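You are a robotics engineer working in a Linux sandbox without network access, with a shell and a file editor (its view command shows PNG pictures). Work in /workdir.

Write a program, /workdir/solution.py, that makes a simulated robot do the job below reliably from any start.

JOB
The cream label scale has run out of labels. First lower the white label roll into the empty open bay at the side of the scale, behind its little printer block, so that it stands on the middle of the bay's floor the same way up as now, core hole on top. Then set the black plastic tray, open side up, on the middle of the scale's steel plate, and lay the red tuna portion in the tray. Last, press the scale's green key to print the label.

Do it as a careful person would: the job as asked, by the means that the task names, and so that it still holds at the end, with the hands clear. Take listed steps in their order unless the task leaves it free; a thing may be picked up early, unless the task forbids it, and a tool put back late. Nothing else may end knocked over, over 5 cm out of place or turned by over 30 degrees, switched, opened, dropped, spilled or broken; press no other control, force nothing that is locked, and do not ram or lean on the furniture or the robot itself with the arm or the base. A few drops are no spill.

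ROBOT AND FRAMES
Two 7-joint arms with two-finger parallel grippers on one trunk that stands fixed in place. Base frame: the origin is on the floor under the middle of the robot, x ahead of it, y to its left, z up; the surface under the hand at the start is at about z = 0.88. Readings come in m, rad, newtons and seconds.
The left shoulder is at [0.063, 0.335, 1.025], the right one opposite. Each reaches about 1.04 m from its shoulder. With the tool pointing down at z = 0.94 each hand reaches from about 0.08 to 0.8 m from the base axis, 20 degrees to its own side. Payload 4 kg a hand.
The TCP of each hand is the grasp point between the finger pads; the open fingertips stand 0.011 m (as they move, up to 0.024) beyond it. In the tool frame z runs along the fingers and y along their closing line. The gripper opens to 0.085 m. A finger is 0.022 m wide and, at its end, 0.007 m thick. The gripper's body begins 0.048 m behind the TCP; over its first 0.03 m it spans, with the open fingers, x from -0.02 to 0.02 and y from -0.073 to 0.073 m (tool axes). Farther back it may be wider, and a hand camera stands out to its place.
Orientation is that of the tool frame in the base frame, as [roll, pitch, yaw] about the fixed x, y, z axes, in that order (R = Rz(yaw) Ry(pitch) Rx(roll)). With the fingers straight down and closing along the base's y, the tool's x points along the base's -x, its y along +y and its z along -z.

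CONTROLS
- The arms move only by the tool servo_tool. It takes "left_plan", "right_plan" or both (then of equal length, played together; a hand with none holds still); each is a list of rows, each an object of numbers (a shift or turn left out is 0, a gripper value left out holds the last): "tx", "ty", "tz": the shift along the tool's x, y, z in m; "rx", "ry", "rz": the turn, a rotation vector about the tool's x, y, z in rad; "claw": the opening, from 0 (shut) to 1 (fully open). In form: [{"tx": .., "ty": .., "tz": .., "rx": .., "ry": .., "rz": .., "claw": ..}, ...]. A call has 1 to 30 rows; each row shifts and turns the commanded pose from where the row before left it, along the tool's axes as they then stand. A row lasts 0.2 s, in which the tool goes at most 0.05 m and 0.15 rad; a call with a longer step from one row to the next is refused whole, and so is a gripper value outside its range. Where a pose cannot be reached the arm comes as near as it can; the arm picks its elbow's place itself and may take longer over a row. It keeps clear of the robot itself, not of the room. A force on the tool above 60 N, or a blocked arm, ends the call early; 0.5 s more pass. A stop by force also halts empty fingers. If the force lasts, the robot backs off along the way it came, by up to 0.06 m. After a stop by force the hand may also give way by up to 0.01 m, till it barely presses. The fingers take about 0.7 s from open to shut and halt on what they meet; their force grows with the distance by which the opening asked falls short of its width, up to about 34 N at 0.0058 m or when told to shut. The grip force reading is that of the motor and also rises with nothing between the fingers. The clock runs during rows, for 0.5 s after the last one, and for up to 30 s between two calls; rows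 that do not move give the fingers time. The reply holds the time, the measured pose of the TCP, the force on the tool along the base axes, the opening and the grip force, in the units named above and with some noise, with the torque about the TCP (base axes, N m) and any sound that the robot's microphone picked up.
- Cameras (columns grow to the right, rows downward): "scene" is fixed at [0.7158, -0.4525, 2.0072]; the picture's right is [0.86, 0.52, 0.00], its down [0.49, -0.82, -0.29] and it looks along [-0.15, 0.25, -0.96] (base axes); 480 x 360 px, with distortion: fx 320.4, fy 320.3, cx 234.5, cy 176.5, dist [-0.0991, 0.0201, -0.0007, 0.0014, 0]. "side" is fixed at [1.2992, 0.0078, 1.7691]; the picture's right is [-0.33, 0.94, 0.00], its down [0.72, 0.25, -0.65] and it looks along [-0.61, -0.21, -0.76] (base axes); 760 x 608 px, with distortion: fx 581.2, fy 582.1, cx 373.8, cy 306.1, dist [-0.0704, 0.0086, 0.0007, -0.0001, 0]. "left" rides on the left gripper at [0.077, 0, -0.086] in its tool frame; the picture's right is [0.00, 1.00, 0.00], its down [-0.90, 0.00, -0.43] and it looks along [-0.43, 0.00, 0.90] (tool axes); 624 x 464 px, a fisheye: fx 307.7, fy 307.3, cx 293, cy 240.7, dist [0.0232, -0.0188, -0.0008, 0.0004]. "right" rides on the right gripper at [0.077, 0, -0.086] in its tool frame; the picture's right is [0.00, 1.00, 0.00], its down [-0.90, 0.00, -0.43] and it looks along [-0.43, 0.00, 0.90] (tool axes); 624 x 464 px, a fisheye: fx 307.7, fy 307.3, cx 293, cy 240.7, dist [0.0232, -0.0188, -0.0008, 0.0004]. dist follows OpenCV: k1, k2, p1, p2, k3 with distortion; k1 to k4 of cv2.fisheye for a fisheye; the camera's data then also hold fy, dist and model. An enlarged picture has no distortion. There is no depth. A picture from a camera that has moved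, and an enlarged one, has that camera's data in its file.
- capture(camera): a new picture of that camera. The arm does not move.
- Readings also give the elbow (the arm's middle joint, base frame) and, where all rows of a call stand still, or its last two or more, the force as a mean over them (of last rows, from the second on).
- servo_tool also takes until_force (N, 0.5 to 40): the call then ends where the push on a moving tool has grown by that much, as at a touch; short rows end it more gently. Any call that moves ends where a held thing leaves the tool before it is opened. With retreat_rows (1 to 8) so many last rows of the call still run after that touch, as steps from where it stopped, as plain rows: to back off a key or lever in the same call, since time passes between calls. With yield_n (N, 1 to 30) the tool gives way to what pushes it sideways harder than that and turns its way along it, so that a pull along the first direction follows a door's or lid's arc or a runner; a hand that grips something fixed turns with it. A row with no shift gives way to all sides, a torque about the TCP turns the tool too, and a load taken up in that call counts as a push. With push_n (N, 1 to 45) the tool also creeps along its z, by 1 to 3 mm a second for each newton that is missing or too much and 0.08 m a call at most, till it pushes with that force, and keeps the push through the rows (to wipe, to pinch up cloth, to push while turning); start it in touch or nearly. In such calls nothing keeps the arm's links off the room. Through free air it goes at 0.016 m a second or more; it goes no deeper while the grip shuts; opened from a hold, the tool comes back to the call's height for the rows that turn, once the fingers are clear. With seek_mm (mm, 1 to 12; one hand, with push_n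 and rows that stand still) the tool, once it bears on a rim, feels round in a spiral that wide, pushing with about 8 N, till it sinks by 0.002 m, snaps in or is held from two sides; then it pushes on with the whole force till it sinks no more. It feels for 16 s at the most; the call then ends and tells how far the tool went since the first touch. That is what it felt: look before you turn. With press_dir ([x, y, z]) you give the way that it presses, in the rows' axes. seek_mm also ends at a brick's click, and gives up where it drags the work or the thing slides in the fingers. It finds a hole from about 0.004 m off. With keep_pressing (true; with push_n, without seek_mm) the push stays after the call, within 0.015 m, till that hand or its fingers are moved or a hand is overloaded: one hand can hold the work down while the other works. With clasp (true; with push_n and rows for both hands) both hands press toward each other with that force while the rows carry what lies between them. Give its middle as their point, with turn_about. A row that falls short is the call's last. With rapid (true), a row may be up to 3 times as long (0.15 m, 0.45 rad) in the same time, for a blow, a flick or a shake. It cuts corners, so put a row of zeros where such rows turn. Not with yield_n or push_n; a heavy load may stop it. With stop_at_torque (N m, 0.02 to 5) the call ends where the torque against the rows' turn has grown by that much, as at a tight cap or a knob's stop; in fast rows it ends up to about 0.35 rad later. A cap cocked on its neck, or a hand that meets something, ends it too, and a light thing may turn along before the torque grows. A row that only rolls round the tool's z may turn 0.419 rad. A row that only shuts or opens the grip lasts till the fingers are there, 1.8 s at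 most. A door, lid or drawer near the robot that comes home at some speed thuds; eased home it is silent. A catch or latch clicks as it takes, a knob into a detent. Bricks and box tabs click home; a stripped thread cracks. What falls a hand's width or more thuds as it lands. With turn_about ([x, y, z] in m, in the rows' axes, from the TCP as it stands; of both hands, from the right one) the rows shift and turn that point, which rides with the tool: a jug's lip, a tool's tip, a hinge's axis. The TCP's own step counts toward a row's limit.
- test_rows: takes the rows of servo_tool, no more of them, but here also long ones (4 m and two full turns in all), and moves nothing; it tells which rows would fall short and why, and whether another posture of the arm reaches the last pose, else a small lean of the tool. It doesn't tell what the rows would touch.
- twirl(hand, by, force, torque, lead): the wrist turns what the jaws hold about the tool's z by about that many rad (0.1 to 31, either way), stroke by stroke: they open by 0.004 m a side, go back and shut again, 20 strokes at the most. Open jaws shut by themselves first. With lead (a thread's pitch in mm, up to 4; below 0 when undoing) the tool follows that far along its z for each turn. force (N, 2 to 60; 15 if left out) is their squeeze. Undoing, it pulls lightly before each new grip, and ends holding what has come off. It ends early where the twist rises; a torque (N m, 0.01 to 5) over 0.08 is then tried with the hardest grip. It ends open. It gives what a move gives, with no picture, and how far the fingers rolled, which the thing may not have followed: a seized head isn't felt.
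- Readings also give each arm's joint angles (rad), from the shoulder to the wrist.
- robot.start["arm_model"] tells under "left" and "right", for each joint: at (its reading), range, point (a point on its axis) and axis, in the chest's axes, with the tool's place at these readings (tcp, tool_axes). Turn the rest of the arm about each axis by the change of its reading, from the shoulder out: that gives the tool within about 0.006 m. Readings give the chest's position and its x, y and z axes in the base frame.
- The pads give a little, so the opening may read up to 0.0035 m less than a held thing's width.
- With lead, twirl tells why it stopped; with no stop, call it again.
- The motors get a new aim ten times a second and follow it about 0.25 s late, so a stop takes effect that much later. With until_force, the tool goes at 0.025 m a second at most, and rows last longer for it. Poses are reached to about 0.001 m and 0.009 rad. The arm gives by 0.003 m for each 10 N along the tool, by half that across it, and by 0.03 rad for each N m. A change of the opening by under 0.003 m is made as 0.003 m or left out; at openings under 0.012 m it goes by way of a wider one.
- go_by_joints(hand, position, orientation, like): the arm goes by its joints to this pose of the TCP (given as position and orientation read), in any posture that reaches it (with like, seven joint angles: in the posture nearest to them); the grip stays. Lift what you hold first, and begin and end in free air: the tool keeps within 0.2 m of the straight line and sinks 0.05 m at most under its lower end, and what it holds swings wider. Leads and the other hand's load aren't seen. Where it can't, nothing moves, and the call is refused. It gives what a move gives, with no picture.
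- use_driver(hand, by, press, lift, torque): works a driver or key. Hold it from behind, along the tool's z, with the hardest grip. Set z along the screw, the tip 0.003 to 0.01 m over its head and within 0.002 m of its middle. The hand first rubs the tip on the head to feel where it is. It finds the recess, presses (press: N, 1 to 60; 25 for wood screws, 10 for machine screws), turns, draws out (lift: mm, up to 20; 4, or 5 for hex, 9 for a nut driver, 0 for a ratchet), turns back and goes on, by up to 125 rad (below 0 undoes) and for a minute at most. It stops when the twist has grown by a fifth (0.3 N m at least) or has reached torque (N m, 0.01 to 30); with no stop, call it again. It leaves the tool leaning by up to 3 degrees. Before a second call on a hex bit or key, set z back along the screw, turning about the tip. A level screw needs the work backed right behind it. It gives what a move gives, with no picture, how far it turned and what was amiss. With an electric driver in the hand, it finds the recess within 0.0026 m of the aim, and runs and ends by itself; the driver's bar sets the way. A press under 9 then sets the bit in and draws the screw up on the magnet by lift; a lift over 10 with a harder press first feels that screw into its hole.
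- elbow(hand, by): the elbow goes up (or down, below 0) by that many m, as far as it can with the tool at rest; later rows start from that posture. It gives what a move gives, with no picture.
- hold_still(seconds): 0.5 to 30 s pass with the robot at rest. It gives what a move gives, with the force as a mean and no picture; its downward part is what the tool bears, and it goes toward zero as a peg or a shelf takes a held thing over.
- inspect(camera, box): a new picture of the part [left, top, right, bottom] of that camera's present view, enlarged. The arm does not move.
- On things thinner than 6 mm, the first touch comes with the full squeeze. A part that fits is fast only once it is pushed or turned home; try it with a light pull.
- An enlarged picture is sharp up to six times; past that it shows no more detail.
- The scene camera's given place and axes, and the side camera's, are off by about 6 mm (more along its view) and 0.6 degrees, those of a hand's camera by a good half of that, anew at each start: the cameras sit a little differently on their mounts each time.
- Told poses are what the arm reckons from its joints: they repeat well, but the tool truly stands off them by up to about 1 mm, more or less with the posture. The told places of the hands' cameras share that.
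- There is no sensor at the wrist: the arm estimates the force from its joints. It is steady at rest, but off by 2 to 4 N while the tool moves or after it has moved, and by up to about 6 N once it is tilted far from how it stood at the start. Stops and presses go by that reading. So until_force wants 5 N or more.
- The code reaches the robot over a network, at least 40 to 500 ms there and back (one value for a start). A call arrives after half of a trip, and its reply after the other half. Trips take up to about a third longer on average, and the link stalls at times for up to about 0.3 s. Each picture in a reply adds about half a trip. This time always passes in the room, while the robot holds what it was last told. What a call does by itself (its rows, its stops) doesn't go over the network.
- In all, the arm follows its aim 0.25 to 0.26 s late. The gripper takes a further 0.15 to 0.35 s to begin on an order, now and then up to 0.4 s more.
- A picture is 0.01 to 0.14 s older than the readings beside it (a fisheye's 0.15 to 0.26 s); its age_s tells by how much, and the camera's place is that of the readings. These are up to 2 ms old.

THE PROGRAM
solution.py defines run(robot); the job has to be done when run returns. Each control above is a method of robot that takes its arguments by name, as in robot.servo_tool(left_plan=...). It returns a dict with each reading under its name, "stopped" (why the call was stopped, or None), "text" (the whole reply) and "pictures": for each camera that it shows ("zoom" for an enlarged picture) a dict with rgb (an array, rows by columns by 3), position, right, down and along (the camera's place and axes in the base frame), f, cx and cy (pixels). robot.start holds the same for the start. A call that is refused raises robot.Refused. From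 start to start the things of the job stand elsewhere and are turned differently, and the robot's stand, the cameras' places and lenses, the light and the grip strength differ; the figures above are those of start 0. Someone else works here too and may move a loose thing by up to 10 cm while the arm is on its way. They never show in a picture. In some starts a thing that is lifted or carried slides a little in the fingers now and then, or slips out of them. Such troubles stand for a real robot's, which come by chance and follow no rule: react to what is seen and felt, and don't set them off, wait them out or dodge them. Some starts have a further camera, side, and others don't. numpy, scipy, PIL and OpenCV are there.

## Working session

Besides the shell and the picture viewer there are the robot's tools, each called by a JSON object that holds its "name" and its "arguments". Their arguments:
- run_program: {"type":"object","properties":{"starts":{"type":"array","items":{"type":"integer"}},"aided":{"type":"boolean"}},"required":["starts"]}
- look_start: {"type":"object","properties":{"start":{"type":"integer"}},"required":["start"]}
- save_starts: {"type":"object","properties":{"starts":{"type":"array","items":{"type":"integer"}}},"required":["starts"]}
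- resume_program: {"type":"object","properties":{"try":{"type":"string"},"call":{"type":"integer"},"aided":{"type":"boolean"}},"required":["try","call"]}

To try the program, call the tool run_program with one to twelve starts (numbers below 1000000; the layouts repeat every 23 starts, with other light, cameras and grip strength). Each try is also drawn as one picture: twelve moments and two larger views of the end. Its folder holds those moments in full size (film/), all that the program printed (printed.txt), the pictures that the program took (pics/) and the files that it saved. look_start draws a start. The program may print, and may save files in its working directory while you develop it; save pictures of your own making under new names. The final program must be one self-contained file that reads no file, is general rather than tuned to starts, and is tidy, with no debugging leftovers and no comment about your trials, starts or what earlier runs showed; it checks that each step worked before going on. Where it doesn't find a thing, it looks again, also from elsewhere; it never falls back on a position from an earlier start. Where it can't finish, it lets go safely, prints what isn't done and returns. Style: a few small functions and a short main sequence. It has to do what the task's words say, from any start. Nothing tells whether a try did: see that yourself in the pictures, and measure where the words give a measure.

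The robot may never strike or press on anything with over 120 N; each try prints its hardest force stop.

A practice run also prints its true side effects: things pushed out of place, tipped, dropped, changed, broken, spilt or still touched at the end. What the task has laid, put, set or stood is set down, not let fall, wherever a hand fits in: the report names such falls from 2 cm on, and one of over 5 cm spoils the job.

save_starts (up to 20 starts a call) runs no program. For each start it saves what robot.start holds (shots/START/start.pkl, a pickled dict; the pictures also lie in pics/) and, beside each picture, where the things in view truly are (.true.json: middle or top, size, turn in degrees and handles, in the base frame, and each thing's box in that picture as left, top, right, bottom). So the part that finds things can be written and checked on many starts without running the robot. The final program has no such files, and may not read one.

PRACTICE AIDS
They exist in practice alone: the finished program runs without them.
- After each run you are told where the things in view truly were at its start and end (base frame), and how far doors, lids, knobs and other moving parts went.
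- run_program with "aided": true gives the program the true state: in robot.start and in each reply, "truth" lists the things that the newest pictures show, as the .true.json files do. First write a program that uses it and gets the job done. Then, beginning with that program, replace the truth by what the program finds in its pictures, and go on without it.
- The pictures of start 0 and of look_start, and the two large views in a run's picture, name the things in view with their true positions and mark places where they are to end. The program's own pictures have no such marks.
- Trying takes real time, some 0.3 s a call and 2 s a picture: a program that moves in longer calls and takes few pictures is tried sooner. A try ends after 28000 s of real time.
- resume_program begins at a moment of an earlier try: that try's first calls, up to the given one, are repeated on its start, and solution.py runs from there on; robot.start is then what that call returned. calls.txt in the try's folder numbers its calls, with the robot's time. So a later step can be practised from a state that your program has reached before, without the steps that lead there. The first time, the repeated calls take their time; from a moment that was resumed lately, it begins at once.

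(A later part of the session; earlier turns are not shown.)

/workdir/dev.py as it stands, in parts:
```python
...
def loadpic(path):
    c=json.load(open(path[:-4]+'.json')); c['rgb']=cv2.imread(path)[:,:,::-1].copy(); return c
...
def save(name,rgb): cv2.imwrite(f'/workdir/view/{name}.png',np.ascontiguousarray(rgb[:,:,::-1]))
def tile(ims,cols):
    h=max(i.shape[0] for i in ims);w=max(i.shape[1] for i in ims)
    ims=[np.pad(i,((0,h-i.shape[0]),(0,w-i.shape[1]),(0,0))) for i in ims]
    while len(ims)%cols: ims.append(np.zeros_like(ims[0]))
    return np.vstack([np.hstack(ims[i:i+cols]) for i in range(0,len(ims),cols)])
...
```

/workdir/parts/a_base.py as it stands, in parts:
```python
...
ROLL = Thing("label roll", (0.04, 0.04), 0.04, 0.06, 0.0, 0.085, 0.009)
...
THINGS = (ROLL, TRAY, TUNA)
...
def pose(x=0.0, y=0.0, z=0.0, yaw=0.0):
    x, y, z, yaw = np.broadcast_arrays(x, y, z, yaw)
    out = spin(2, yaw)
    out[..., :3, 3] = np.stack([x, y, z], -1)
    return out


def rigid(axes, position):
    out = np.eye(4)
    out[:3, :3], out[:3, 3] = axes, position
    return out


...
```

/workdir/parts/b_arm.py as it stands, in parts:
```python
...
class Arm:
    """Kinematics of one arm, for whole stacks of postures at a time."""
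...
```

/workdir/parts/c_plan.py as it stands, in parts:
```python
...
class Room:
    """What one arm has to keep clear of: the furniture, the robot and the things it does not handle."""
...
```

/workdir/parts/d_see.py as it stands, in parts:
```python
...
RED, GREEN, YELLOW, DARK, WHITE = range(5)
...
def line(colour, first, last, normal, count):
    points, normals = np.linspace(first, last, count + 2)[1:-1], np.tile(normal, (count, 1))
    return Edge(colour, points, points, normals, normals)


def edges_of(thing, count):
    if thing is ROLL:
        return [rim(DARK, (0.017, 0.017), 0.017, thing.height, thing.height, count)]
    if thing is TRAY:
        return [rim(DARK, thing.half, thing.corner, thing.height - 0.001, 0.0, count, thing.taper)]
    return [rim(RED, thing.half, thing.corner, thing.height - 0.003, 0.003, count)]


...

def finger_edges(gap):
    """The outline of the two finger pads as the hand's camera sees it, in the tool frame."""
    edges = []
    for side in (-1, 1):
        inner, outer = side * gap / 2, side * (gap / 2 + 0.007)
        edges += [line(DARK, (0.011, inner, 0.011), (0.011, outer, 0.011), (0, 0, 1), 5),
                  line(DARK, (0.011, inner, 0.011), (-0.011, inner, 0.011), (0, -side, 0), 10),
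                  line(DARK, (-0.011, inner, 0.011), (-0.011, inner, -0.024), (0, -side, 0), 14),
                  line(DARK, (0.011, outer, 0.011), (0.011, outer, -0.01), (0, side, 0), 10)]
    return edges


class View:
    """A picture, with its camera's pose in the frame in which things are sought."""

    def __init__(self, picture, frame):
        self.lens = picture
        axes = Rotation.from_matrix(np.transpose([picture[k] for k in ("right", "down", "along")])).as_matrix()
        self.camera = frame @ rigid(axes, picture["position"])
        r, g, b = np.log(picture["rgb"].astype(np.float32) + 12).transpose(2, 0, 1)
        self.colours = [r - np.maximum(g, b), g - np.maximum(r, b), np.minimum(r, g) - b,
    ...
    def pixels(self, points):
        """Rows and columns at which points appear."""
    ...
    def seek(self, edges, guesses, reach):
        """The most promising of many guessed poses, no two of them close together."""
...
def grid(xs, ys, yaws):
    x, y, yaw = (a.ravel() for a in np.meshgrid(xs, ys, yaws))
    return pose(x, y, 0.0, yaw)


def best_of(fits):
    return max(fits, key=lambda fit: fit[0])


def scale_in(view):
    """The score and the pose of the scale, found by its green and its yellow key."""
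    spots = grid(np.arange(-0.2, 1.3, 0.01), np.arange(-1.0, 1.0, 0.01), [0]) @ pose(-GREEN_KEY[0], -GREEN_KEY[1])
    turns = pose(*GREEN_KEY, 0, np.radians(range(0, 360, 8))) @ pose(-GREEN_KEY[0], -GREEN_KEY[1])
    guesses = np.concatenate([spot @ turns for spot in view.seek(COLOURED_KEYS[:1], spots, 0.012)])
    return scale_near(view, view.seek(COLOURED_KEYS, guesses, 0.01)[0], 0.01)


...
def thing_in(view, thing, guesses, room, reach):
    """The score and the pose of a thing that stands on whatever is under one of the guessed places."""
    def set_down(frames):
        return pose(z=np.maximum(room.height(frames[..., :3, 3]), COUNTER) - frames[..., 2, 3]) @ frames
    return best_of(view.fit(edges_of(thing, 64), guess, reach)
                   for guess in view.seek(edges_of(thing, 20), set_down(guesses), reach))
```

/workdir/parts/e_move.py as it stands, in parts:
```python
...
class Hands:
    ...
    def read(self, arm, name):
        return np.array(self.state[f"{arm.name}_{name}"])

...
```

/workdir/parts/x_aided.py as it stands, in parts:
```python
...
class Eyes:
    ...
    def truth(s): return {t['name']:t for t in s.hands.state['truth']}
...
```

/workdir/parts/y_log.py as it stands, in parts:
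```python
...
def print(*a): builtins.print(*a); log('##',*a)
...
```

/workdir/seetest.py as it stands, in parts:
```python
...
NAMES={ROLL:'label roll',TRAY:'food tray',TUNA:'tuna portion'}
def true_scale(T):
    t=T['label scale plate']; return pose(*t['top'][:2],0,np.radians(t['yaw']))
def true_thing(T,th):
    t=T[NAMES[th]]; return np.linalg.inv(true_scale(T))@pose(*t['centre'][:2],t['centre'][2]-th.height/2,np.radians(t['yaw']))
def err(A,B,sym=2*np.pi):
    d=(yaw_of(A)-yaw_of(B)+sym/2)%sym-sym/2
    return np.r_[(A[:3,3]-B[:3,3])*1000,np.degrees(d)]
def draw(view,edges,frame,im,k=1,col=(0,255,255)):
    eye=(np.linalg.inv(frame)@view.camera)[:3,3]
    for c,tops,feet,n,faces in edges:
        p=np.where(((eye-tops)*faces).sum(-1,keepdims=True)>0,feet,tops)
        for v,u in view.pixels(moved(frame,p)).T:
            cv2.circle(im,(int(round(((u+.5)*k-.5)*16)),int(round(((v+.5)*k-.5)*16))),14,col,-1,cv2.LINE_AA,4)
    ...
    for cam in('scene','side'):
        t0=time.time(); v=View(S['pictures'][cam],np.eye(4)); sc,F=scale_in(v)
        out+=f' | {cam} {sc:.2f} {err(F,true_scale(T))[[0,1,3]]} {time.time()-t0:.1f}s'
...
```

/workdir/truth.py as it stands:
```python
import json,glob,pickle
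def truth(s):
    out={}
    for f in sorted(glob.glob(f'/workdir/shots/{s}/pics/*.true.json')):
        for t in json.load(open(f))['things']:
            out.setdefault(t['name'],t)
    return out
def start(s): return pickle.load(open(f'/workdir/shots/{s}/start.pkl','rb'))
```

```bash
cd /workdir && cat > seetest2.py <<'E'
from seetest import *
ims=[]
for s in range(40):
    S=start(s);T=truth(s);out=f'{s:2d}'
    arm=Arm(S,'left')
    for cam in('scene',):
        pic=S['pictures'][cam]; sc,F=scale_in(View(pic,np.eye(4))); v=View(pic,np.linalg.inv(F))
        room=Room({},arm,arm.rest); im=cv2.resize(pic['rgb'],None,fx=1,fy=1)
        for th in THINGS:
            t0=time.time()
            G=grid(np.arange(-0.2,0.6,0.012),np.arange(-0.68,0.2,0.012),[0] if th is ROLL else np.radians(range(0,180,15)))
            sc,P=thing_in(v,th,G,room,0.012)
            e=err(P,true_thing(T,th),np.pi) if NAMES[th] in T else np.zeros(4)+np.nan
            out+=f' | {th.name[:5]} {sc:.2f} {e[:3] if th is ROLL else e} {time.time()-t0:.1f}s'
            draw(v,edges_of(th,24),P,im)
        ims.append(im)
    print(out)
save('things',tile(ims[:12],4))
E
python seetest2.py
```

```text
 0 | label 0.83 [-0.2 -4.5 -0. ] 0.0s | tray 0.72 [-1.  -4.5  0.5 -0.8] 0.3s | tuna 0.64 [-2.5 -0.5 -0.   1.3] 0.3s
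 1 | label 0.82 [-2.1  2.6 -0. ] 0.1s | tray 0.79 [-0.8  1.7  0.5  1. ] 0.3s | tuna 0.71 [ 0.9  2.5 -0.  -0.1] 0.3s
 2 | label 0.80 [-1.2  0.7 -0. ] 0.1s | tray 0.77 [-2.   0.4  0.5  0.9] 0.3s | tuna 0.71 [ 0.4 -1.1 -0.   1.3] 0.3s
 3 | label 0.81 [ 2.1  2.3 -0. ] 0.1s | tray 0.72 [ 4.6 -3.6  0.5  0.5] 0.3s | tuna 0.73 [ 8.1 -2.6 -0.   1. ] 0.3s
 4 | label 0.82 [-2.8  2.6 -0. ] 0.1s | tray 0.72 [-1.9  3.5  0.5  0.2] 0.3s | tuna 0.67 [ 0.9  0.8 -0.   0.4] 0.3s
 5 | label 0.81 [-4.2 -1.8 -0. ] 0.0s | tray 0.72 [-2.5 -0.2  0.5 -1.2] 0.3s | tuna 0.65 [-3.3  2.  -0.   0.6] 0.3s
 6 | label 0.80 [ 0.2  4.3 -0. ] 0.1s | tray 0.78 [1.1 2.5 0.5 0.7] 0.3s | tuna 0.71 [ 3.9 -1.  -0.   0.2] 0.3s
 7 | label 0.83 [-0.2  6.8 -0. ] 0.1s | tray 0.78 [ 0.7  1.6  0.5 -0.4] 0.3s | tuna 0.70 [ 0.1  3.2 -0.   0.7] 0.3s
 8 | label 0.83 [-3.5  1.9 -0. ] 0.1s | tray 0.74 [-3.5  2.2  0.5 -0.1] 0.3s | tuna 0.68 [-1.1  3.3 -0.   0.4] 0.3s
 9 | label 0.83 [ 3.2  1.5 -0. ] 0.1s | tray 0.54 [ 6.4  5.4  0.5 -5.4] 0.3s | tuna 0.67 [ 1.3 -3.5 -0.  -1.2] 0.3s
10 | label 0.83 [-0.6 -0.1 -0. ] 0.0s | tray 0.82 [-1.9 -2.5  0.5 -0.4] 0.3s | tuna 0.73 [-0.7 -2.6 -0.   0.8] 0.3s
11 | label 0.82 [ 1.6  3.9 -0. ] 0.1s | tray 0.73 [ 4.   3.   0.5 -0.1] 0.3s | tuna 0.70 [ 2.3  0.2 -0.   1. ] 0.2s
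12 | label 0.85 [ 0.6 -1.1 -0. ] 0.1s | tray 0.74 [-1.  -3.   0.5 -0.3] 0.3s | tuna 0.66 [-2.   0.8 -0.  -0.1] 0.2s
13 | label 0.83 [ 3.7  5.1 -0. ] 0.0s | tray 0.74 [ 2.  -0.3  0.5 -0.1] 0.2s | tuna 0.71 [ 1.6 -1.2 -0.   0.6] 0.2s
14 | label 0.83 [ 4.3  1.2 -0. ] 0.0s | tray 0.77 [ 3.  -1.9  0.5  0.2] 0.2s | tuna 0.66 [ 4.2 -0.4 -0.   0.5] 0.2s
15 | label 0.80 [-2.   2.5 -0. ] 0.0s | tray 0.70 [-2.2  2.8  0.5  0.3] 0.2s | tuna 0.67 [-1.3  3.9 -0.   0.1] 0.2s
16 | label 0.83 [ 4.8  4.3 -0. ] 0.0s | tray 0.76 [4.2 1.4 0.5 0.4] 0.2s | tuna 0.68 [ 1.9  0.2 -0.   0.1] 0.2s
17 | label 0.84 [ 4.5  2.1 -0. ] 0.0s | tray 0.79 [ 2.8 -3.4  0.5  0.7] 0.2s | tuna 0.71 [ 2.4 -2.9 -0.   0.5] 0.2s
18 | label 0.82 [-1.   2.3 -0. ] 0.0s | tray 0.80 [ 2.8 -0.8  0.5  0.3] 0.2s | tuna 0.70 [ 2.8 -2.1 -0.  -0. ] 0.2s
19 | label 0.82 [-4.3 -2.6 -0. ] 0.0s | tray 0.72 [-6.  -0.5  0.5  1.3] 0.2s | tuna 0.69 [-0.8  2.6 -0.   0.4] 0.2s
20 | label 0.82 [-3.8  2.5 -0. ] 0.1s | tray 0.73 [-5.6  4.   0.5  1.9] 0.2s | tuna 0.69 [-0.8  3.4 -0.   0.9] 0.2s
21 | label 0.83 [-0.7  1.7 -0. ] 0.1s | tray 0.77 [-1.8 -0.2  0.5  0.2] 0.2s | tuna 0.65 [-3.2  2.9 -0.   0.1] 0.3s
22 | label 0.82 [ 3.5  0.7 -0. ] 0.0s | tray 0.81 [ 1.7 -0.1  0.5  0.1] 0.2s | tuna 0.70 [ 2.2  1.1 -0.   0.2] 0.2s
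23 | label 0.84 [-2.4  1.2 -0. ] 0.0s | tray 0.69 [-2.4  1.6  0.5  0. ] 0.2s | tuna 0.69 [ 0.3  1.4 -0.   0.6] 0.2s
24 | label 0.82 [ 1.3  4.7 -0. ] 0.0s | tray 0.81 [ 2.6 -1.4  0.5  0.5] 0.2s | tuna 0.71 [ 3.5  0.4 -0.  -0.5] 0.2s
25 | label 0.83 [ 1.6 -0.8 -0. ] 0.0s | tray 0.74 [ 2.5 -1.8  0.5 -0.5] 0.2s | tuna 0.68 [ 4.1 -2.8 -0.   0.7] 0.2s
26 | label 0.85 [ 2.2  1.4 -0. ] 0.1s | tray 0.67 [-1.2  3.9  0.5 -1.4] 0.2s | tuna 0.68 [ 6.1 -3.1 -0.   0.2] 0.2s
27 | label 0.84 [-8.2 -3.6 -0. ] 0.0s | tray 0.66 [-5.5  0.8  0.5 -0.4] 0.2s | tuna 0.66 [-4.2  3.1 -0.   0.4] 0.2s
28 | label 0.82 [ 2.3 -0.4 -0. ] 0.0s | tray 0.67 [ 3.5 -2.7  0.5 -1.2] 0.3s | tuna 0.68 [ 0.4 -0.4 -0.   1.1] 0.3s
29 | label 0.84 [-1.3  3.7 -0. ] 0.0s | tray 0.80 [ 2.4  1.2  0.5 -0.3] 0.2s | tuna 0.72 [ 3.1 -0.8 -0.  -0.1] 0.2s
30 | label 0.83 [-4.8  3.  -0. ] 0.0s | tray 0.80 [-1.1  1.1  0.5  0.2] 0.2s | tuna 0.69 [-0.4  4.2 -0.   0.6] 0.2s
31 | label 0.84 [-2.7 -2.2 -0. ] 0.0s | tray 0.71 [-4.2  0.6  0.5 -0.8] 0.3s | tuna 0.63 [-4.1  2.6 -0.   1.1] 0.2s
32 | label 0.84 [ 0.9 -2.4 -0. ] 0.1s | tray 0.76 [-0.4 -1.5  0.5  0.5] 0.3s | tuna 0.66 [-1.6 -2.4 -0.  -0.7] 0.2s
33 | label 0.79 [-2.1  1.5 -0. ] 0.0s | tray 0.80 [-1.   1.4  0.5  0.4] 0.2s | tuna 0.72 [-1.8  0.2 -0.   1.8] 0.2s
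34 | label 0.84 [ 0.9 -3.7 -0. ] 0.0s | tray 0.63 [-0.1 -2.3  0.5 -0.5] 0.2s | tuna 0.69 [-1.  -3.1 -0.   0.6] 0.2s
35 | label 0.84 [ 2.2 -0.6 -0. ] 0.0s | tray 0.59 [-0.7  4.6  0.5 -0.4] 0.2s | tuna 0.62 [-1.5 -4.6 -0.   0.9] 0.2s
36 | label 0.83 [-2.6  3.2 -0. ] 0.0s | tray 0.76 [-4.8 -0.   0.5 -0.3] 0.2s | tuna 0.70 [-1.   4.  -0.   0.4] 0.2s
37 | label 0.81 [-0.1  4.2 -0. ] 0.0s | tray 0.75 [1.2 3.  0.5 0. ] 0.2s | tuna 0.69 [ 3.   3.4 -0.   0.6] 0.2s
38 | label 0.82 [-2.6  2.1 -0. ] 0.0s | tray 0.74 [-1.8  2.2  0.5 -0.2] 0.2s | tuna 0.69 [-0.5  3.4 -0.   0.4] 0.2s
39 | label 0.84 [ 3.2  2.2 -0. ] 0.0s | tray 0.52 [ 3.2  7.6  0.5 -0.6] 0.2s | tuna 0.62 [ 1.9 -2.6 -0.   0.7] 0.2s
```

```bash
cd /workdir && cat > seetest3.py <<'E'
from seetest import *
from dev import loadpic
import glob
def tool_of(S,n): return rigid(Rotation.from_euler('xyz',S[n+'_orientation']).as_matrix(),S[n+'_position'])
def calib(pic,nominal,gap=0.0851):
    v=View(pic,np.eye(4)); v.camera=nominal
    E=finger_edges(gap)
    g=np.arange(-0.009,0.0091,0.003); G=np.array([pose(x,y,z) for x,y,z in product(g,g,g)])
    sc,F=best_of(v.fit(E,G0,0.003,lever=0.045,rises=(0,-1,1)) for G0 in v.seek(E,G,0.002))
    return sc,F,v,E
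if __name__=='__main__':
  for run,s in(('008_start1',1),('008_start9',9)):
    S=start(s); ims=[]
    for n in('left','right'):
        nominal=View(S['pictures'][n],np.linalg.inv(tool_of(S,n))).camera
        for f in sorted(glob.glob(f'runs/{run}/pics/*_{n}.png')):
            pic=loadpic(f); t0=time.time(); sc,F,v,E=calib(pic,nominal)
            print(f[5:],f'{sc:.2f}',np.round(err(F,np.eye(4)),2),f'{time.time()-t0:.2f}')
            im=cv2.resize(pic['rgb'],None,fx=3,fy=3,interpolation=cv2.INTER_CUBIC); im=np.clip(255*(im/255)**0.7,0,255).astype(np.uint8); draw(v,E,F,im,3); ims.append(np.hstack([im[820:1270,330:660],im[820:1270,1100:1480]]))
    save('cal'+str(s),tile(ims[1:7],2))
E
python seetest3.py
```

```text
008_start1/pics/000_left.png 0.43 [-3.9  2.3  1.7  2.1] 0.17
008_start1/pics/016_left.png 0.42 [-10.8   0.7   5.4   3.8] 0.18
008_start1/pics/019_left.png 0.38 [-10.9   0.8   4.8   4.1] 0.18
008_start1/pics/036_left.png 0.42 [-4.   1.3  4.6  0.2] 0.18
008_start1/pics/078_left.png 0.40 [-4.1  1.2  4.5 -0.1] 0.17
008_start1/pics/095_left.png 0.46 [-4.2  1.3  4.4  0.2] 0.19
008_start1/pics/126_left.png 0.46 [-4.2  1.3  4.3  0.1] 0.20
008_start1/pics/144_left.png 0.43 [-4.2  1.3  4.4  0. ] 0.18
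008_start1/pics/000_right.png 0.41 [-2.6 -1.4 -1.5  3.7] 0.15
008_start1/pics/049_right.png 0.26 [-2.6 -1.3 -1.6  3.9] 0.19
008_start1/pics/067_right.png 0.32 [-2.7 -1.  -1.6 -4.5] 0.18
008_start1/pics/105_right.png 0.42 [-3.1 -1.4 -1.3  3.8] 0.18
008_start1/pics/154_right.png 0.43 [ 3.4 -1.  -2.2 -0.1] 0.19
008_start1/pics/171_right.png 0.36 [6.1 0.2 1.3 4.5] 0.17
008_start9/pics/000_left.png 0.48 [ 1.4  0.4  2.5 -0.5] 0.16
008_start9/pics/013_left.png 0.45 [-5.3  1.6 -0.7 -3.6] 0.18
008_start9/pics/016_left.png 0.44 [-5.2  1.3 -1.6 -4.5] 0.20
008_start9/pics/033_left.png 0.37 [ 1.1  1.1 -0.9  0.5] 0.19
008_start9/pics/040_left.png 0.42 [-4.9  0.6 -0.8  4.5] 0.18
008_start9/pics/058_left.png 0.39 [-4.9  0.5 -0.2  4. ] 0.15
008_start9/pics/077_left.png 0.39 [-4.8 -0.9  3.2  0.8] 0.17
008_start9/pics/086_left.png 0.41 [-5.   0.9 -1.3  4.6] 0.18
008_start9/pics/107_left.png 0.41 [-4.8  0.9 -1.2  4.4] 0.16
008_start9/pics/127_left.png 0.41 [ 1.   1.2 -0.8  0.5] 0.17
008_start9/pics/147_left.png 0.42 [-4.9  0.8 -0.9  4.3] 0.18
008_start9/pics/167_left.png 0.41 [ 1.   1.1 -0.8  0.4] 0.18
008_start9/pics/187_left.png 0.41 [ 1.   1.1 -0.9  0.3] 0.18
008_start9/pics/207_left.png 0.41 [-4.8  0.8 -1.1  4.2] 0.17
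008_start9/pics/226_left.png 0.42 [-4.8  0.7 -0.9  4.2] 0.18
008_start9/pics/244_left.png 0.41 [-4.8  0.7 -0.9  4.2] 0.18
008_start9/pics/263_left.png 0.42 [ 1.1  1.1 -0.6  0.5] 0.17
008_start9/pics/282_left.png 0.42 [ 1.   1.  -0.5  0.2] 0.18
008_start9/pics/301_left.png 0.41 [ 1.   1.1 -0.9  0.4] 0.19
008_start9/pics/000_right.png 0.50 [-5.1  0.1 -2.2  4.5] 0.18
```

View /workdir/view/cal1.png

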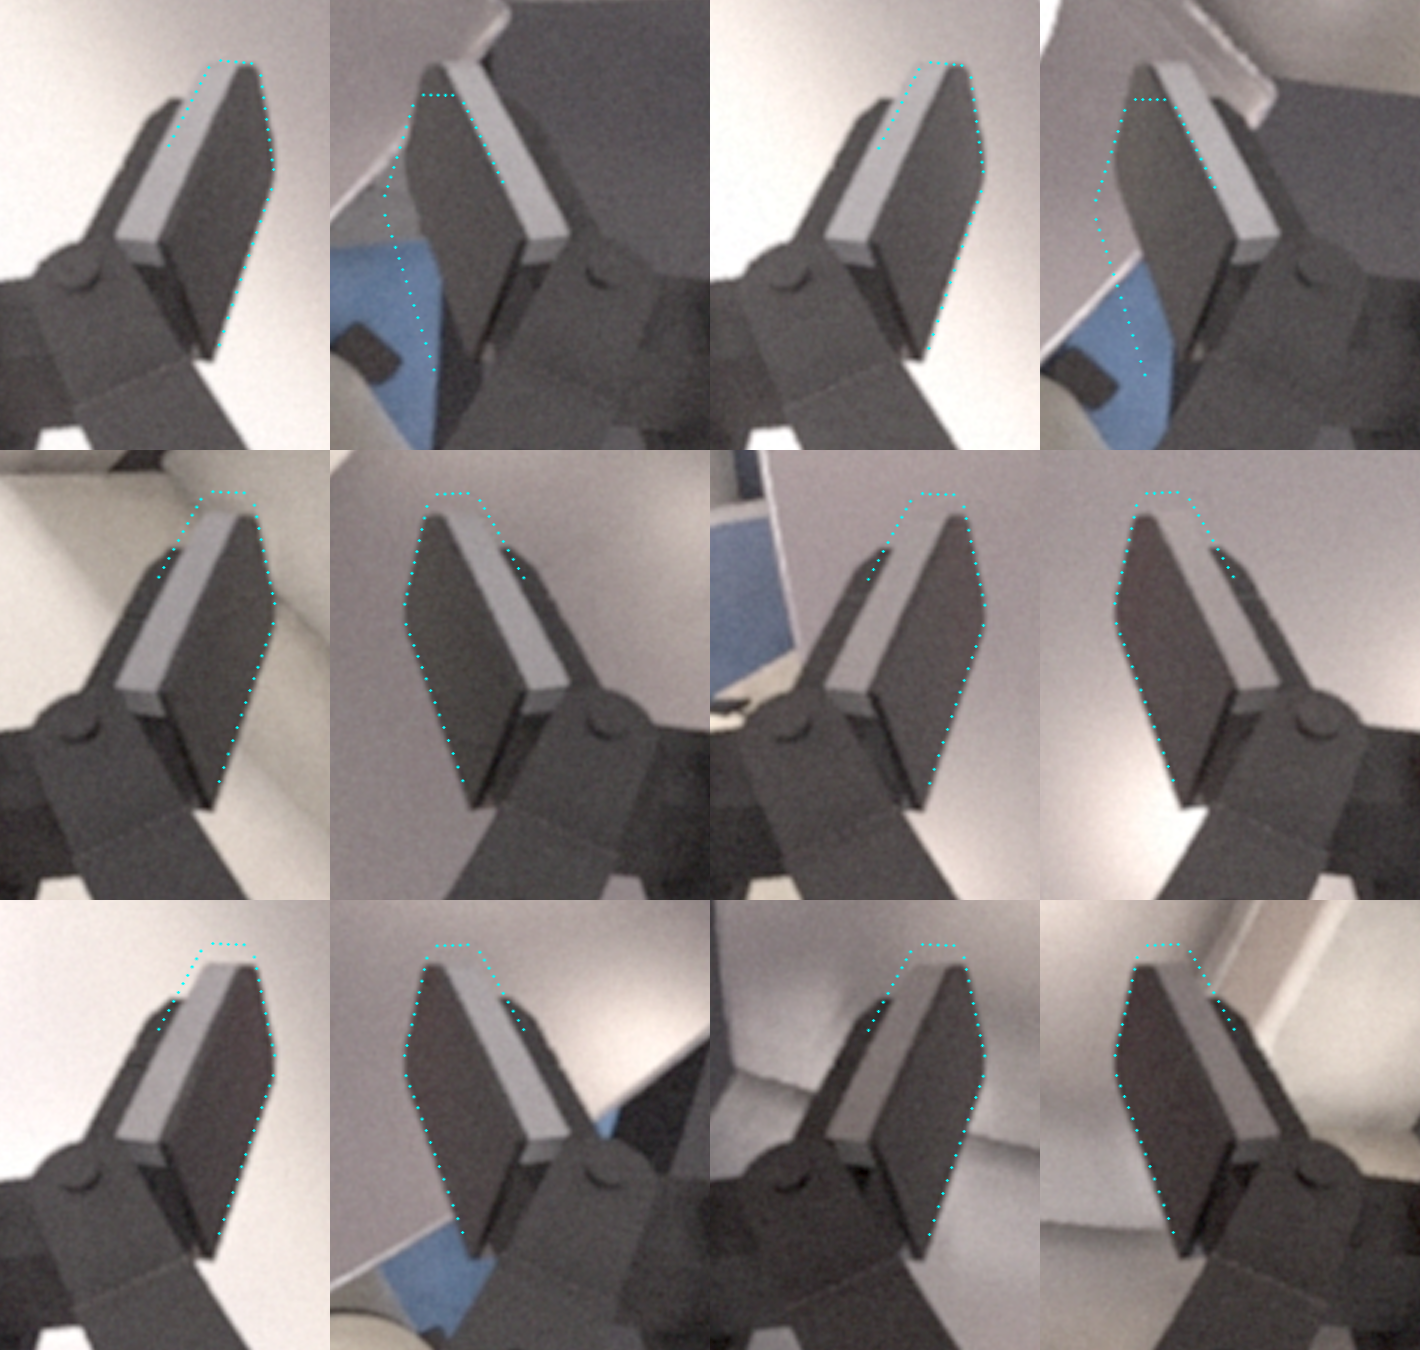

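```bash
cd /workdir && python - <<'E'
from dev import *
S=pickle.load(open('survey.pkl','rb'))
print(S.keys()); c=S['key1']; print({k:(v.shape if hasattr(v,'shape') and v.size>9 else v) for k,v in c.items()})
P=pickle.load(open('runs/004_start3/pics.pkl','rb')); print(type(P)); 
k=list(P)[0] if isinstance(P,dict) else 0; print(k, type(P[k]), P[k].keys() if isinstance(P[k],dict) else [type(x) for x in P[k]])
E
```

```text
dict_keys(['bay1', 'bay2', 'bay3', 'key1', 'key2', 'key3', 'plate1', 'disp1', 'disp2', 'pole1', 'roll1', 'roll2', 'tray1', 'tray2', 'tray3', 'tuna1', 'tuna2', 'tuna3', 'claw0.8', 'claw0.55', 'claw0.25', 'claw0'])
{'position': array([ 0.11103539, -0.22388451,  1.19217828]), 'right': array([-0.2000814 ,  0.97965734, -0.0144989 ]), 'down': array([ 0.968664  ,  0.19563419, -0.15326894]), 'along': array([-0.14729047, -0.04466438, -0.98810819]), 'f': 307.7, 'cx': 293.0, 'cy': 240.7, 'fy': 307.3, 'dist': array([ 0.0232, -0.0188, -0.0008,  0.0004]), 'model': 'fisheye', 'age_s': 0.224, 'rgb': (464, 624, 3), 'reading': {'stopped': None, 'text': "time: 29.7\nleft_position: [0.7007, 0.4904, 1.0788]\nleft_orientation: [3.142, -0.596, 0.201]\nleft_contact_force: [1.6, -0.2, 1.9]\nleft_mean force: [1.78, -0.4, 2.24]\nleft_torque: [0.05, 0.3, -0.05]\nleft_finger_gap: 0.0853\nleft_grip_force: 0.1\nleft_joint angles: [-0.902, 0.831, -1.419, 1.326, -1.972, -1.136, 2.485]\nleft_elbow: [0.241, 0.5769, 1.313]\nright_position: [0.3499, -0.3499, 1.2005]\nright_orientation: [3.138, -0.199, 0.004]\nright_contact_force: [0.0, 1.0, 0.9]\nright_mean force: [-0.28, 1.22, 1.05]\nright_torque: [-0.21, 0.15, 0.11]\nright_finger_gap: 0.0853\nright_grip_force: 0.1\nright_joint angles: [-0.063, -0.187, 0.019, 1.548, -0.01, 1.583, 0.086]\nright_elbow: [-0.0178, -0.33, 1.4381]\nleft joints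 allow a turn about the tool's z of: [0.524, -6.109]\nchest position: [-0.0001, 0.0002, 1.0249]\nchest axes: [[1.0, 0.0, 0.0], [0.0, 1.0, 0.0], [0.0, 0.0, 1.0]]", 'time': 29.7, 'left_position': [0.7007, 0.4904, 1.0788], 'left_orientation': [3.142, -0.596, 0.201], 'left_contact_force': [1.6, -0.2, 1.9], 'left_mean force': [1.78, -0.4, 2.24], 'left_torque': [0.05, 0.3, -0.05], 'left_finger_gap': 0.0853, 'left_grip_force': 0.1, 'left_joint angles': [-0.902, 0.831, -1.419, 1.326, -1.972, -1.136, 2.485], 'left_elbow': [0.241, 0.5769, 1.313], 'right_position': [0.3499, -0.3499, 1.2005], 'right_orientation': [3.138, -0.199, 0.004], 'right_contact_force': [0.0, 1.0, 0.9], 'right_mean force': [-0.28, 1.22, 1.05], 'right_torque': [-0.21, 0.15, 0.11], 'right_finger_gap': 0.0853, 'right_grip_force': 0.1, 'right_joint angles': [-0.063, -0.187, 0.019, 1.548, -0.01, 1.583, 0.086], 'right_elbow': [-0.0178, -0.33, 1.4381], "left joints allow a turn about the tool's z of": [0.524, -6.109], 'chest position': [-0.0001, 0.0002, 1.0249], 'chest axes': [[1.0, 0.0, 0.0], [0.0, 1.0, 0.0], [0.0, 0.0, 1.0]]}}
<class 'dict'>
bay1 <class 'dict'> dict_keys(['position', 'right', 'down', 'along', 'f', 'cx', 'cy', 'fy', 'dist', 'model', 'age_s', 'rgb', 'reading'])
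```

```bash
cd /workdir && cat > padlook.py <<'E'
from seetest import *
import pickle
from seetest3 import tool_of
S=pickle.load(open('survey.pkl','rb')); T=truth(3); B=np.linalg.inv(true_scale(T))
ims=[]
for key in('key1','bay1'):
    c=S[key]; tool=B@tool_of(c['reading'],'left'); v=View(c,np.linalg.inv(tool)); print(v.camera.round(4)*1000)
    rgb=np.clip(255*(c['rgb']/255)**0.6,0,255).astype(np.uint8)
    res=0.0001
    for side in(-1,1):
        z=np.arange(0.018,-0.034,-res)
        for plane in 'xy':
            a=np.arange(0.038,0.056,res) if plane=='x' else np.arange(-0.016,0.016,res)
            A,Z=np.meshgrid(a,z)
            P=np.stack([0*A+0.011,side*A,Z],-1) if plane=='x' else np.stack([A,0*A+side*0.0425,Z],-1)
            px=v.pixels(P).astype(np.float32); im=cv2.remap(rgb,px[1],px[0],cv2.INTER_CUBIC)
            for zz in np.arange(-0.03,0.016,0.005):
                r=int((0.018-zz)/res); im[r,::6]=(255,255,0); cv2.putText(im,f'{zz*1000:.0f}',(0,r-2),0,0.35,(255,255,0))
            for aa in np.arange(np.ceil(a[0]/0.005)*0.005,a[-1],0.005):
                q=int((aa-a[0])/res); im[::6,q]=(255,255,0); cv2.putText(im,f'{aa*1000:.0f}',(q+1,10),0,0.35,(255,255,0))
            ims.append(im)
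save('pad',np.vstack([np.hstack(ims[:4]),np.hstack(ims[4:])]))
E
python padlook.py
```

```text
[[  -7.7 -903.8 -427.8   79. ]
 [ 999.9   -1.9  -14.     0.2]
 [  11.8 -427.9  903.8  -83.4]
 [   0.     0.     0.  1000. ]]
[[  -6.5 -904.4 -426.7   78.7]
 [ 999.9   -1.1  -12.9    0.1]
 [  11.2 -426.7  904.3  -83. ]
 [   0.     0.     0.  1000. ]]
```

View /workdir/view/pad.png

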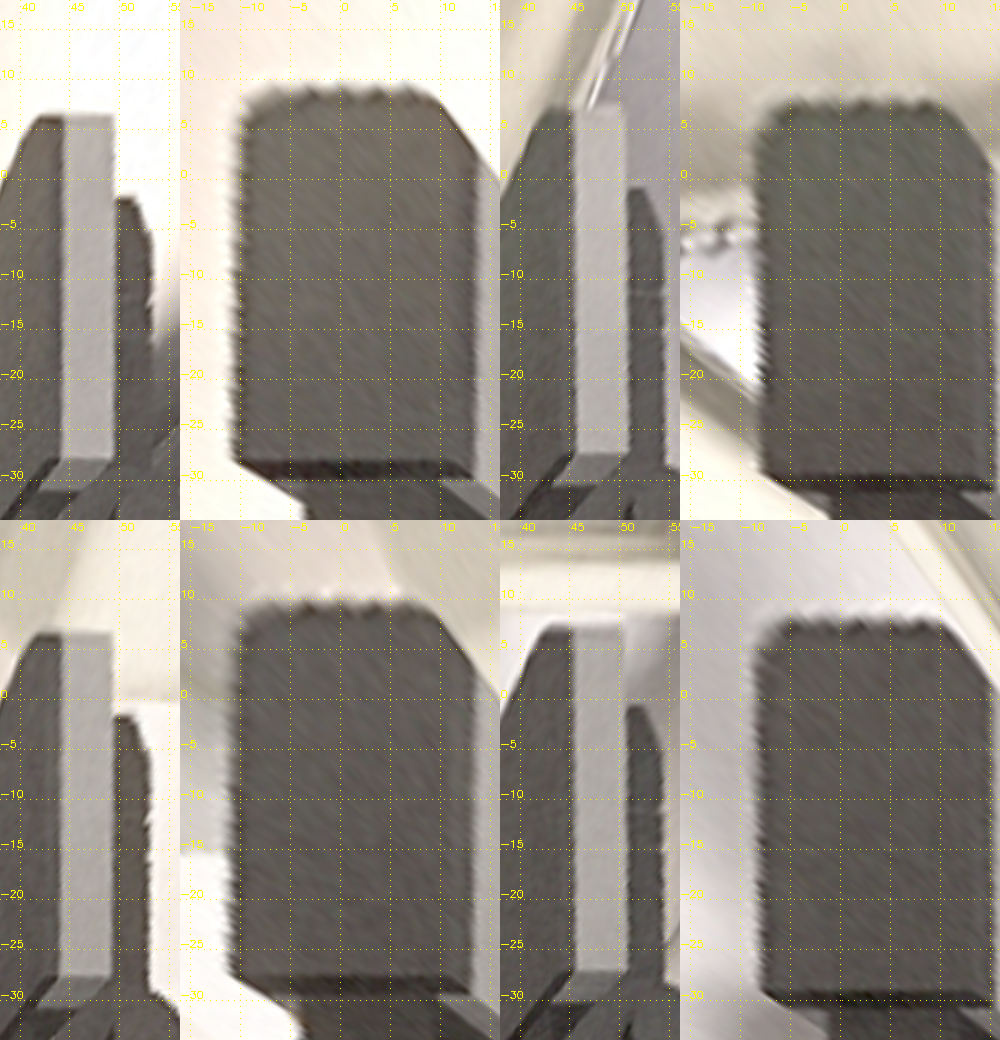

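```bash
cd /workdir && python - <<'E'
import re
s=open('parts/d_see.py').read()
a=s.index('def finger_edges'); b=s.index('class View')
s=s[:a]+'''def finger_edges(gap):
    """In the tool frame: the dark rubber face of each finger, and the light metal strip on its side."""
    edges = []
    for side in (-1, 1):
        face, inner, outer = side * (gap / 2 + np.array([0, 0.0018, 0.0072]))
        edges += [line(DARK, (0.011, inner, 0.007), (0.011, inner, -0.0265), (0, side, 0), 12),
                  line(DARK, (0.011, outer, -0.001), (0.011, outer, -0.0265), (0, -side, 0), 12),
                  line(DARK, (0.011, inner, -0.0265), (0.011, outer, -0.0265), (0, 0, 1), 6),
                  line(DARK, (0.007, face, 0.011), (-0.007, face, 0.011), (0, -side, 0), 6),
                  line(DARK, (0.011, face, 0.0083), (0.011, inner, 0.0083), (0, 0, 1), 3),
                  line(DARK, (-0.011, face, 0.007), (-0.011, face, -0.0265), (0, -side, 0), 8)]
    return edges


'''+s[b:]
open('parts/d_see.py','w').write(s)
E
python seetest3.py; cat > seetest4.py <<'E'
from seetest3 import *
R=[]
for s in range(40):
    S=start(s)
    for n in('left','right'):
        nominal=View(S['pictures'][n],np.linalg.inv(tool_of(S,n))).camera
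        sc,F,v,E=calib(S['pictures'][n],nominal); R.append([sc,*err(F,np.eye(4))])
R=np.array(R); np.set_printoptions(precision=2); print(np.sort(R[:,0])); print(R.mean(0),R.std(0),abs(R).max(0))
E
python seetest4.py
```

```text
008_start1/pics/000_left.png 0.75 [-5.8  1.2  5.3 -0.1] 0.18
008_start1/pics/016_left.png 0.72 [-6.   1.3  5.5  0.1] 0.19
008_start1/pics/019_left.png 0.73 [-6.   1.3  5.5  0.1] 0.21
008_start1/pics/036_left.png 0.75 [-5.9  1.4  5.4  0.1] 0.19
008_start1/pics/078_left.png 0.74 [-5.9  1.4  5.4  0.1] 0.18
008_start1/pics/095_left.png 0.76 [-6.   1.3  5.6  0.1] 0.18
008_start1/pics/126_left.png 0.74 [-6.   1.3  5.5  0.1] 0.19
008_start1/pics/144_left.png 0.74 [-5.9  1.3  5.3  0.1] 0.18
008_start1/pics/000_right.png 0.74 [ 1.9 -0.9 -0.8 -0.1] 0.19
008_start1/pics/049_right.png 0.72 [ 2.  -0.9 -0.8 -0.2] 0.19
008_start1/pics/067_right.png 0.70 [ 1.6 -1.  -0.4 -0.3] 0.19
008_start1/pics/105_right.png 0.76 [ 1.6 -1.1 -0.5 -0.4] 0.19
008_start1/pics/154_right.png 0.76 [ 2.  -1.  -1.  -0.3] 0.20
008_start1/pics/171_right.png 0.62 [ 1.7 -1.1 -0.6 -0.5] 0.19
008_start9/pics/000_left.png 0.67 [-0.3  1.6 -1.3  1.5] 0.22
008_start9/pics/013_left.png 0.75 [-0.3  1.2 -0.2  0.5] 0.19
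008_start9/pics/016_left.png 0.73 [-0.4  1.1 -0.2  0.5] 0.21
008_start9/pics/033_left.png 0.74 [-0.4  1.2 -0.2  0.6] 0.19
008_start9/pics/040_left.png 0.69 [-0.4  1.1 -0.1  0.4] 0.19
008_start9/pics/058_left.png 0.66 [-0.5  1.1  0.2  0.3] 0.21
008_start9/pics/077_left.png 0.63 [-0.4  1.  -0.1  0.3] 0.21
008_start9/pics/086_left.png 0.74 [-0.3  1.2 -0.3  0.5] 0.20
008_start9/pics/107_left.png 0.74 [-0.4  1.2 -0.2  0.6] 0.19
008_start9/pics/127_left.png 0.74 [-0.3  1.1 -0.3  0.4] 0.19
008_start9/pics/147_left.png 0.74 [-0.3  1.2 -0.3  0.6] 0.20
008_start9/pics/167_left.png 0.75 [-0.4  1.2 -0.1  0.5] 0.19
008_start9/pics/187_left.png 0.74 [-0.4  1.2 -0.2  0.5] 0.19
008_start9/pics/207_left.png 0.75 [-0.4  1.2 -0.2  0.6] 0.18
008_start9/pics/226_left.png 0.75 [-0.4  1.1 -0.2  0.5] 0.19
008_start9/pics/244_left.png 0.75 [-0.4  1.2 -0.2  0.5] 0.18
008_start9/pics/263_left.png 0.75 [-0.4  1.2 -0.2  0.5] 0.19
008_start9/pics/282_left.png 0.75 [-0.4  1.2 -0.2  0.6] 0.18
008_start9/pics/301_left.png 0.74 [-0.4  1.2 -0.2  0.6] 0.19
008_start9/pics/000_right.png 0.75 [-0.1  0.6 -1.6  0.1] 0.21
[0.62 0.63 0.64 0.64 0.65 0.66 0.67 0.67 0.67 0.68 0.68 0.69 0.69 0.7  0.7  0.71 0.71 0.71 0.71 0.71 0.72 0.72 0.72 0.72 0.72 0.73 0.73 0.73 0.73 0.73 0.73 0.73 0.73 0.74 0.74 0.74 0.74 0.74 0.74
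 0.74 0.74 0.74 0.74 0.74 0.74 0.74 0.74 0.74 0.74 0.75 0.75 0.75 0.75 0.75 0.75 0.75 0.75 0.75 0.75 0.75 0.75 0.75 0.75 0.75 0.75 0.75 0.75 0.75 0.75 0.75 0.75 0.75 0.75 0.76 0.76 0.76 0.76 0.76
 0.76 0.76]
[ 0.73 -0.01 -0.2   0.44  0.12] [0.03 2.45 2.06 3.66 0.46] [0.76 5.84 5.18 9.24 1.99]
```

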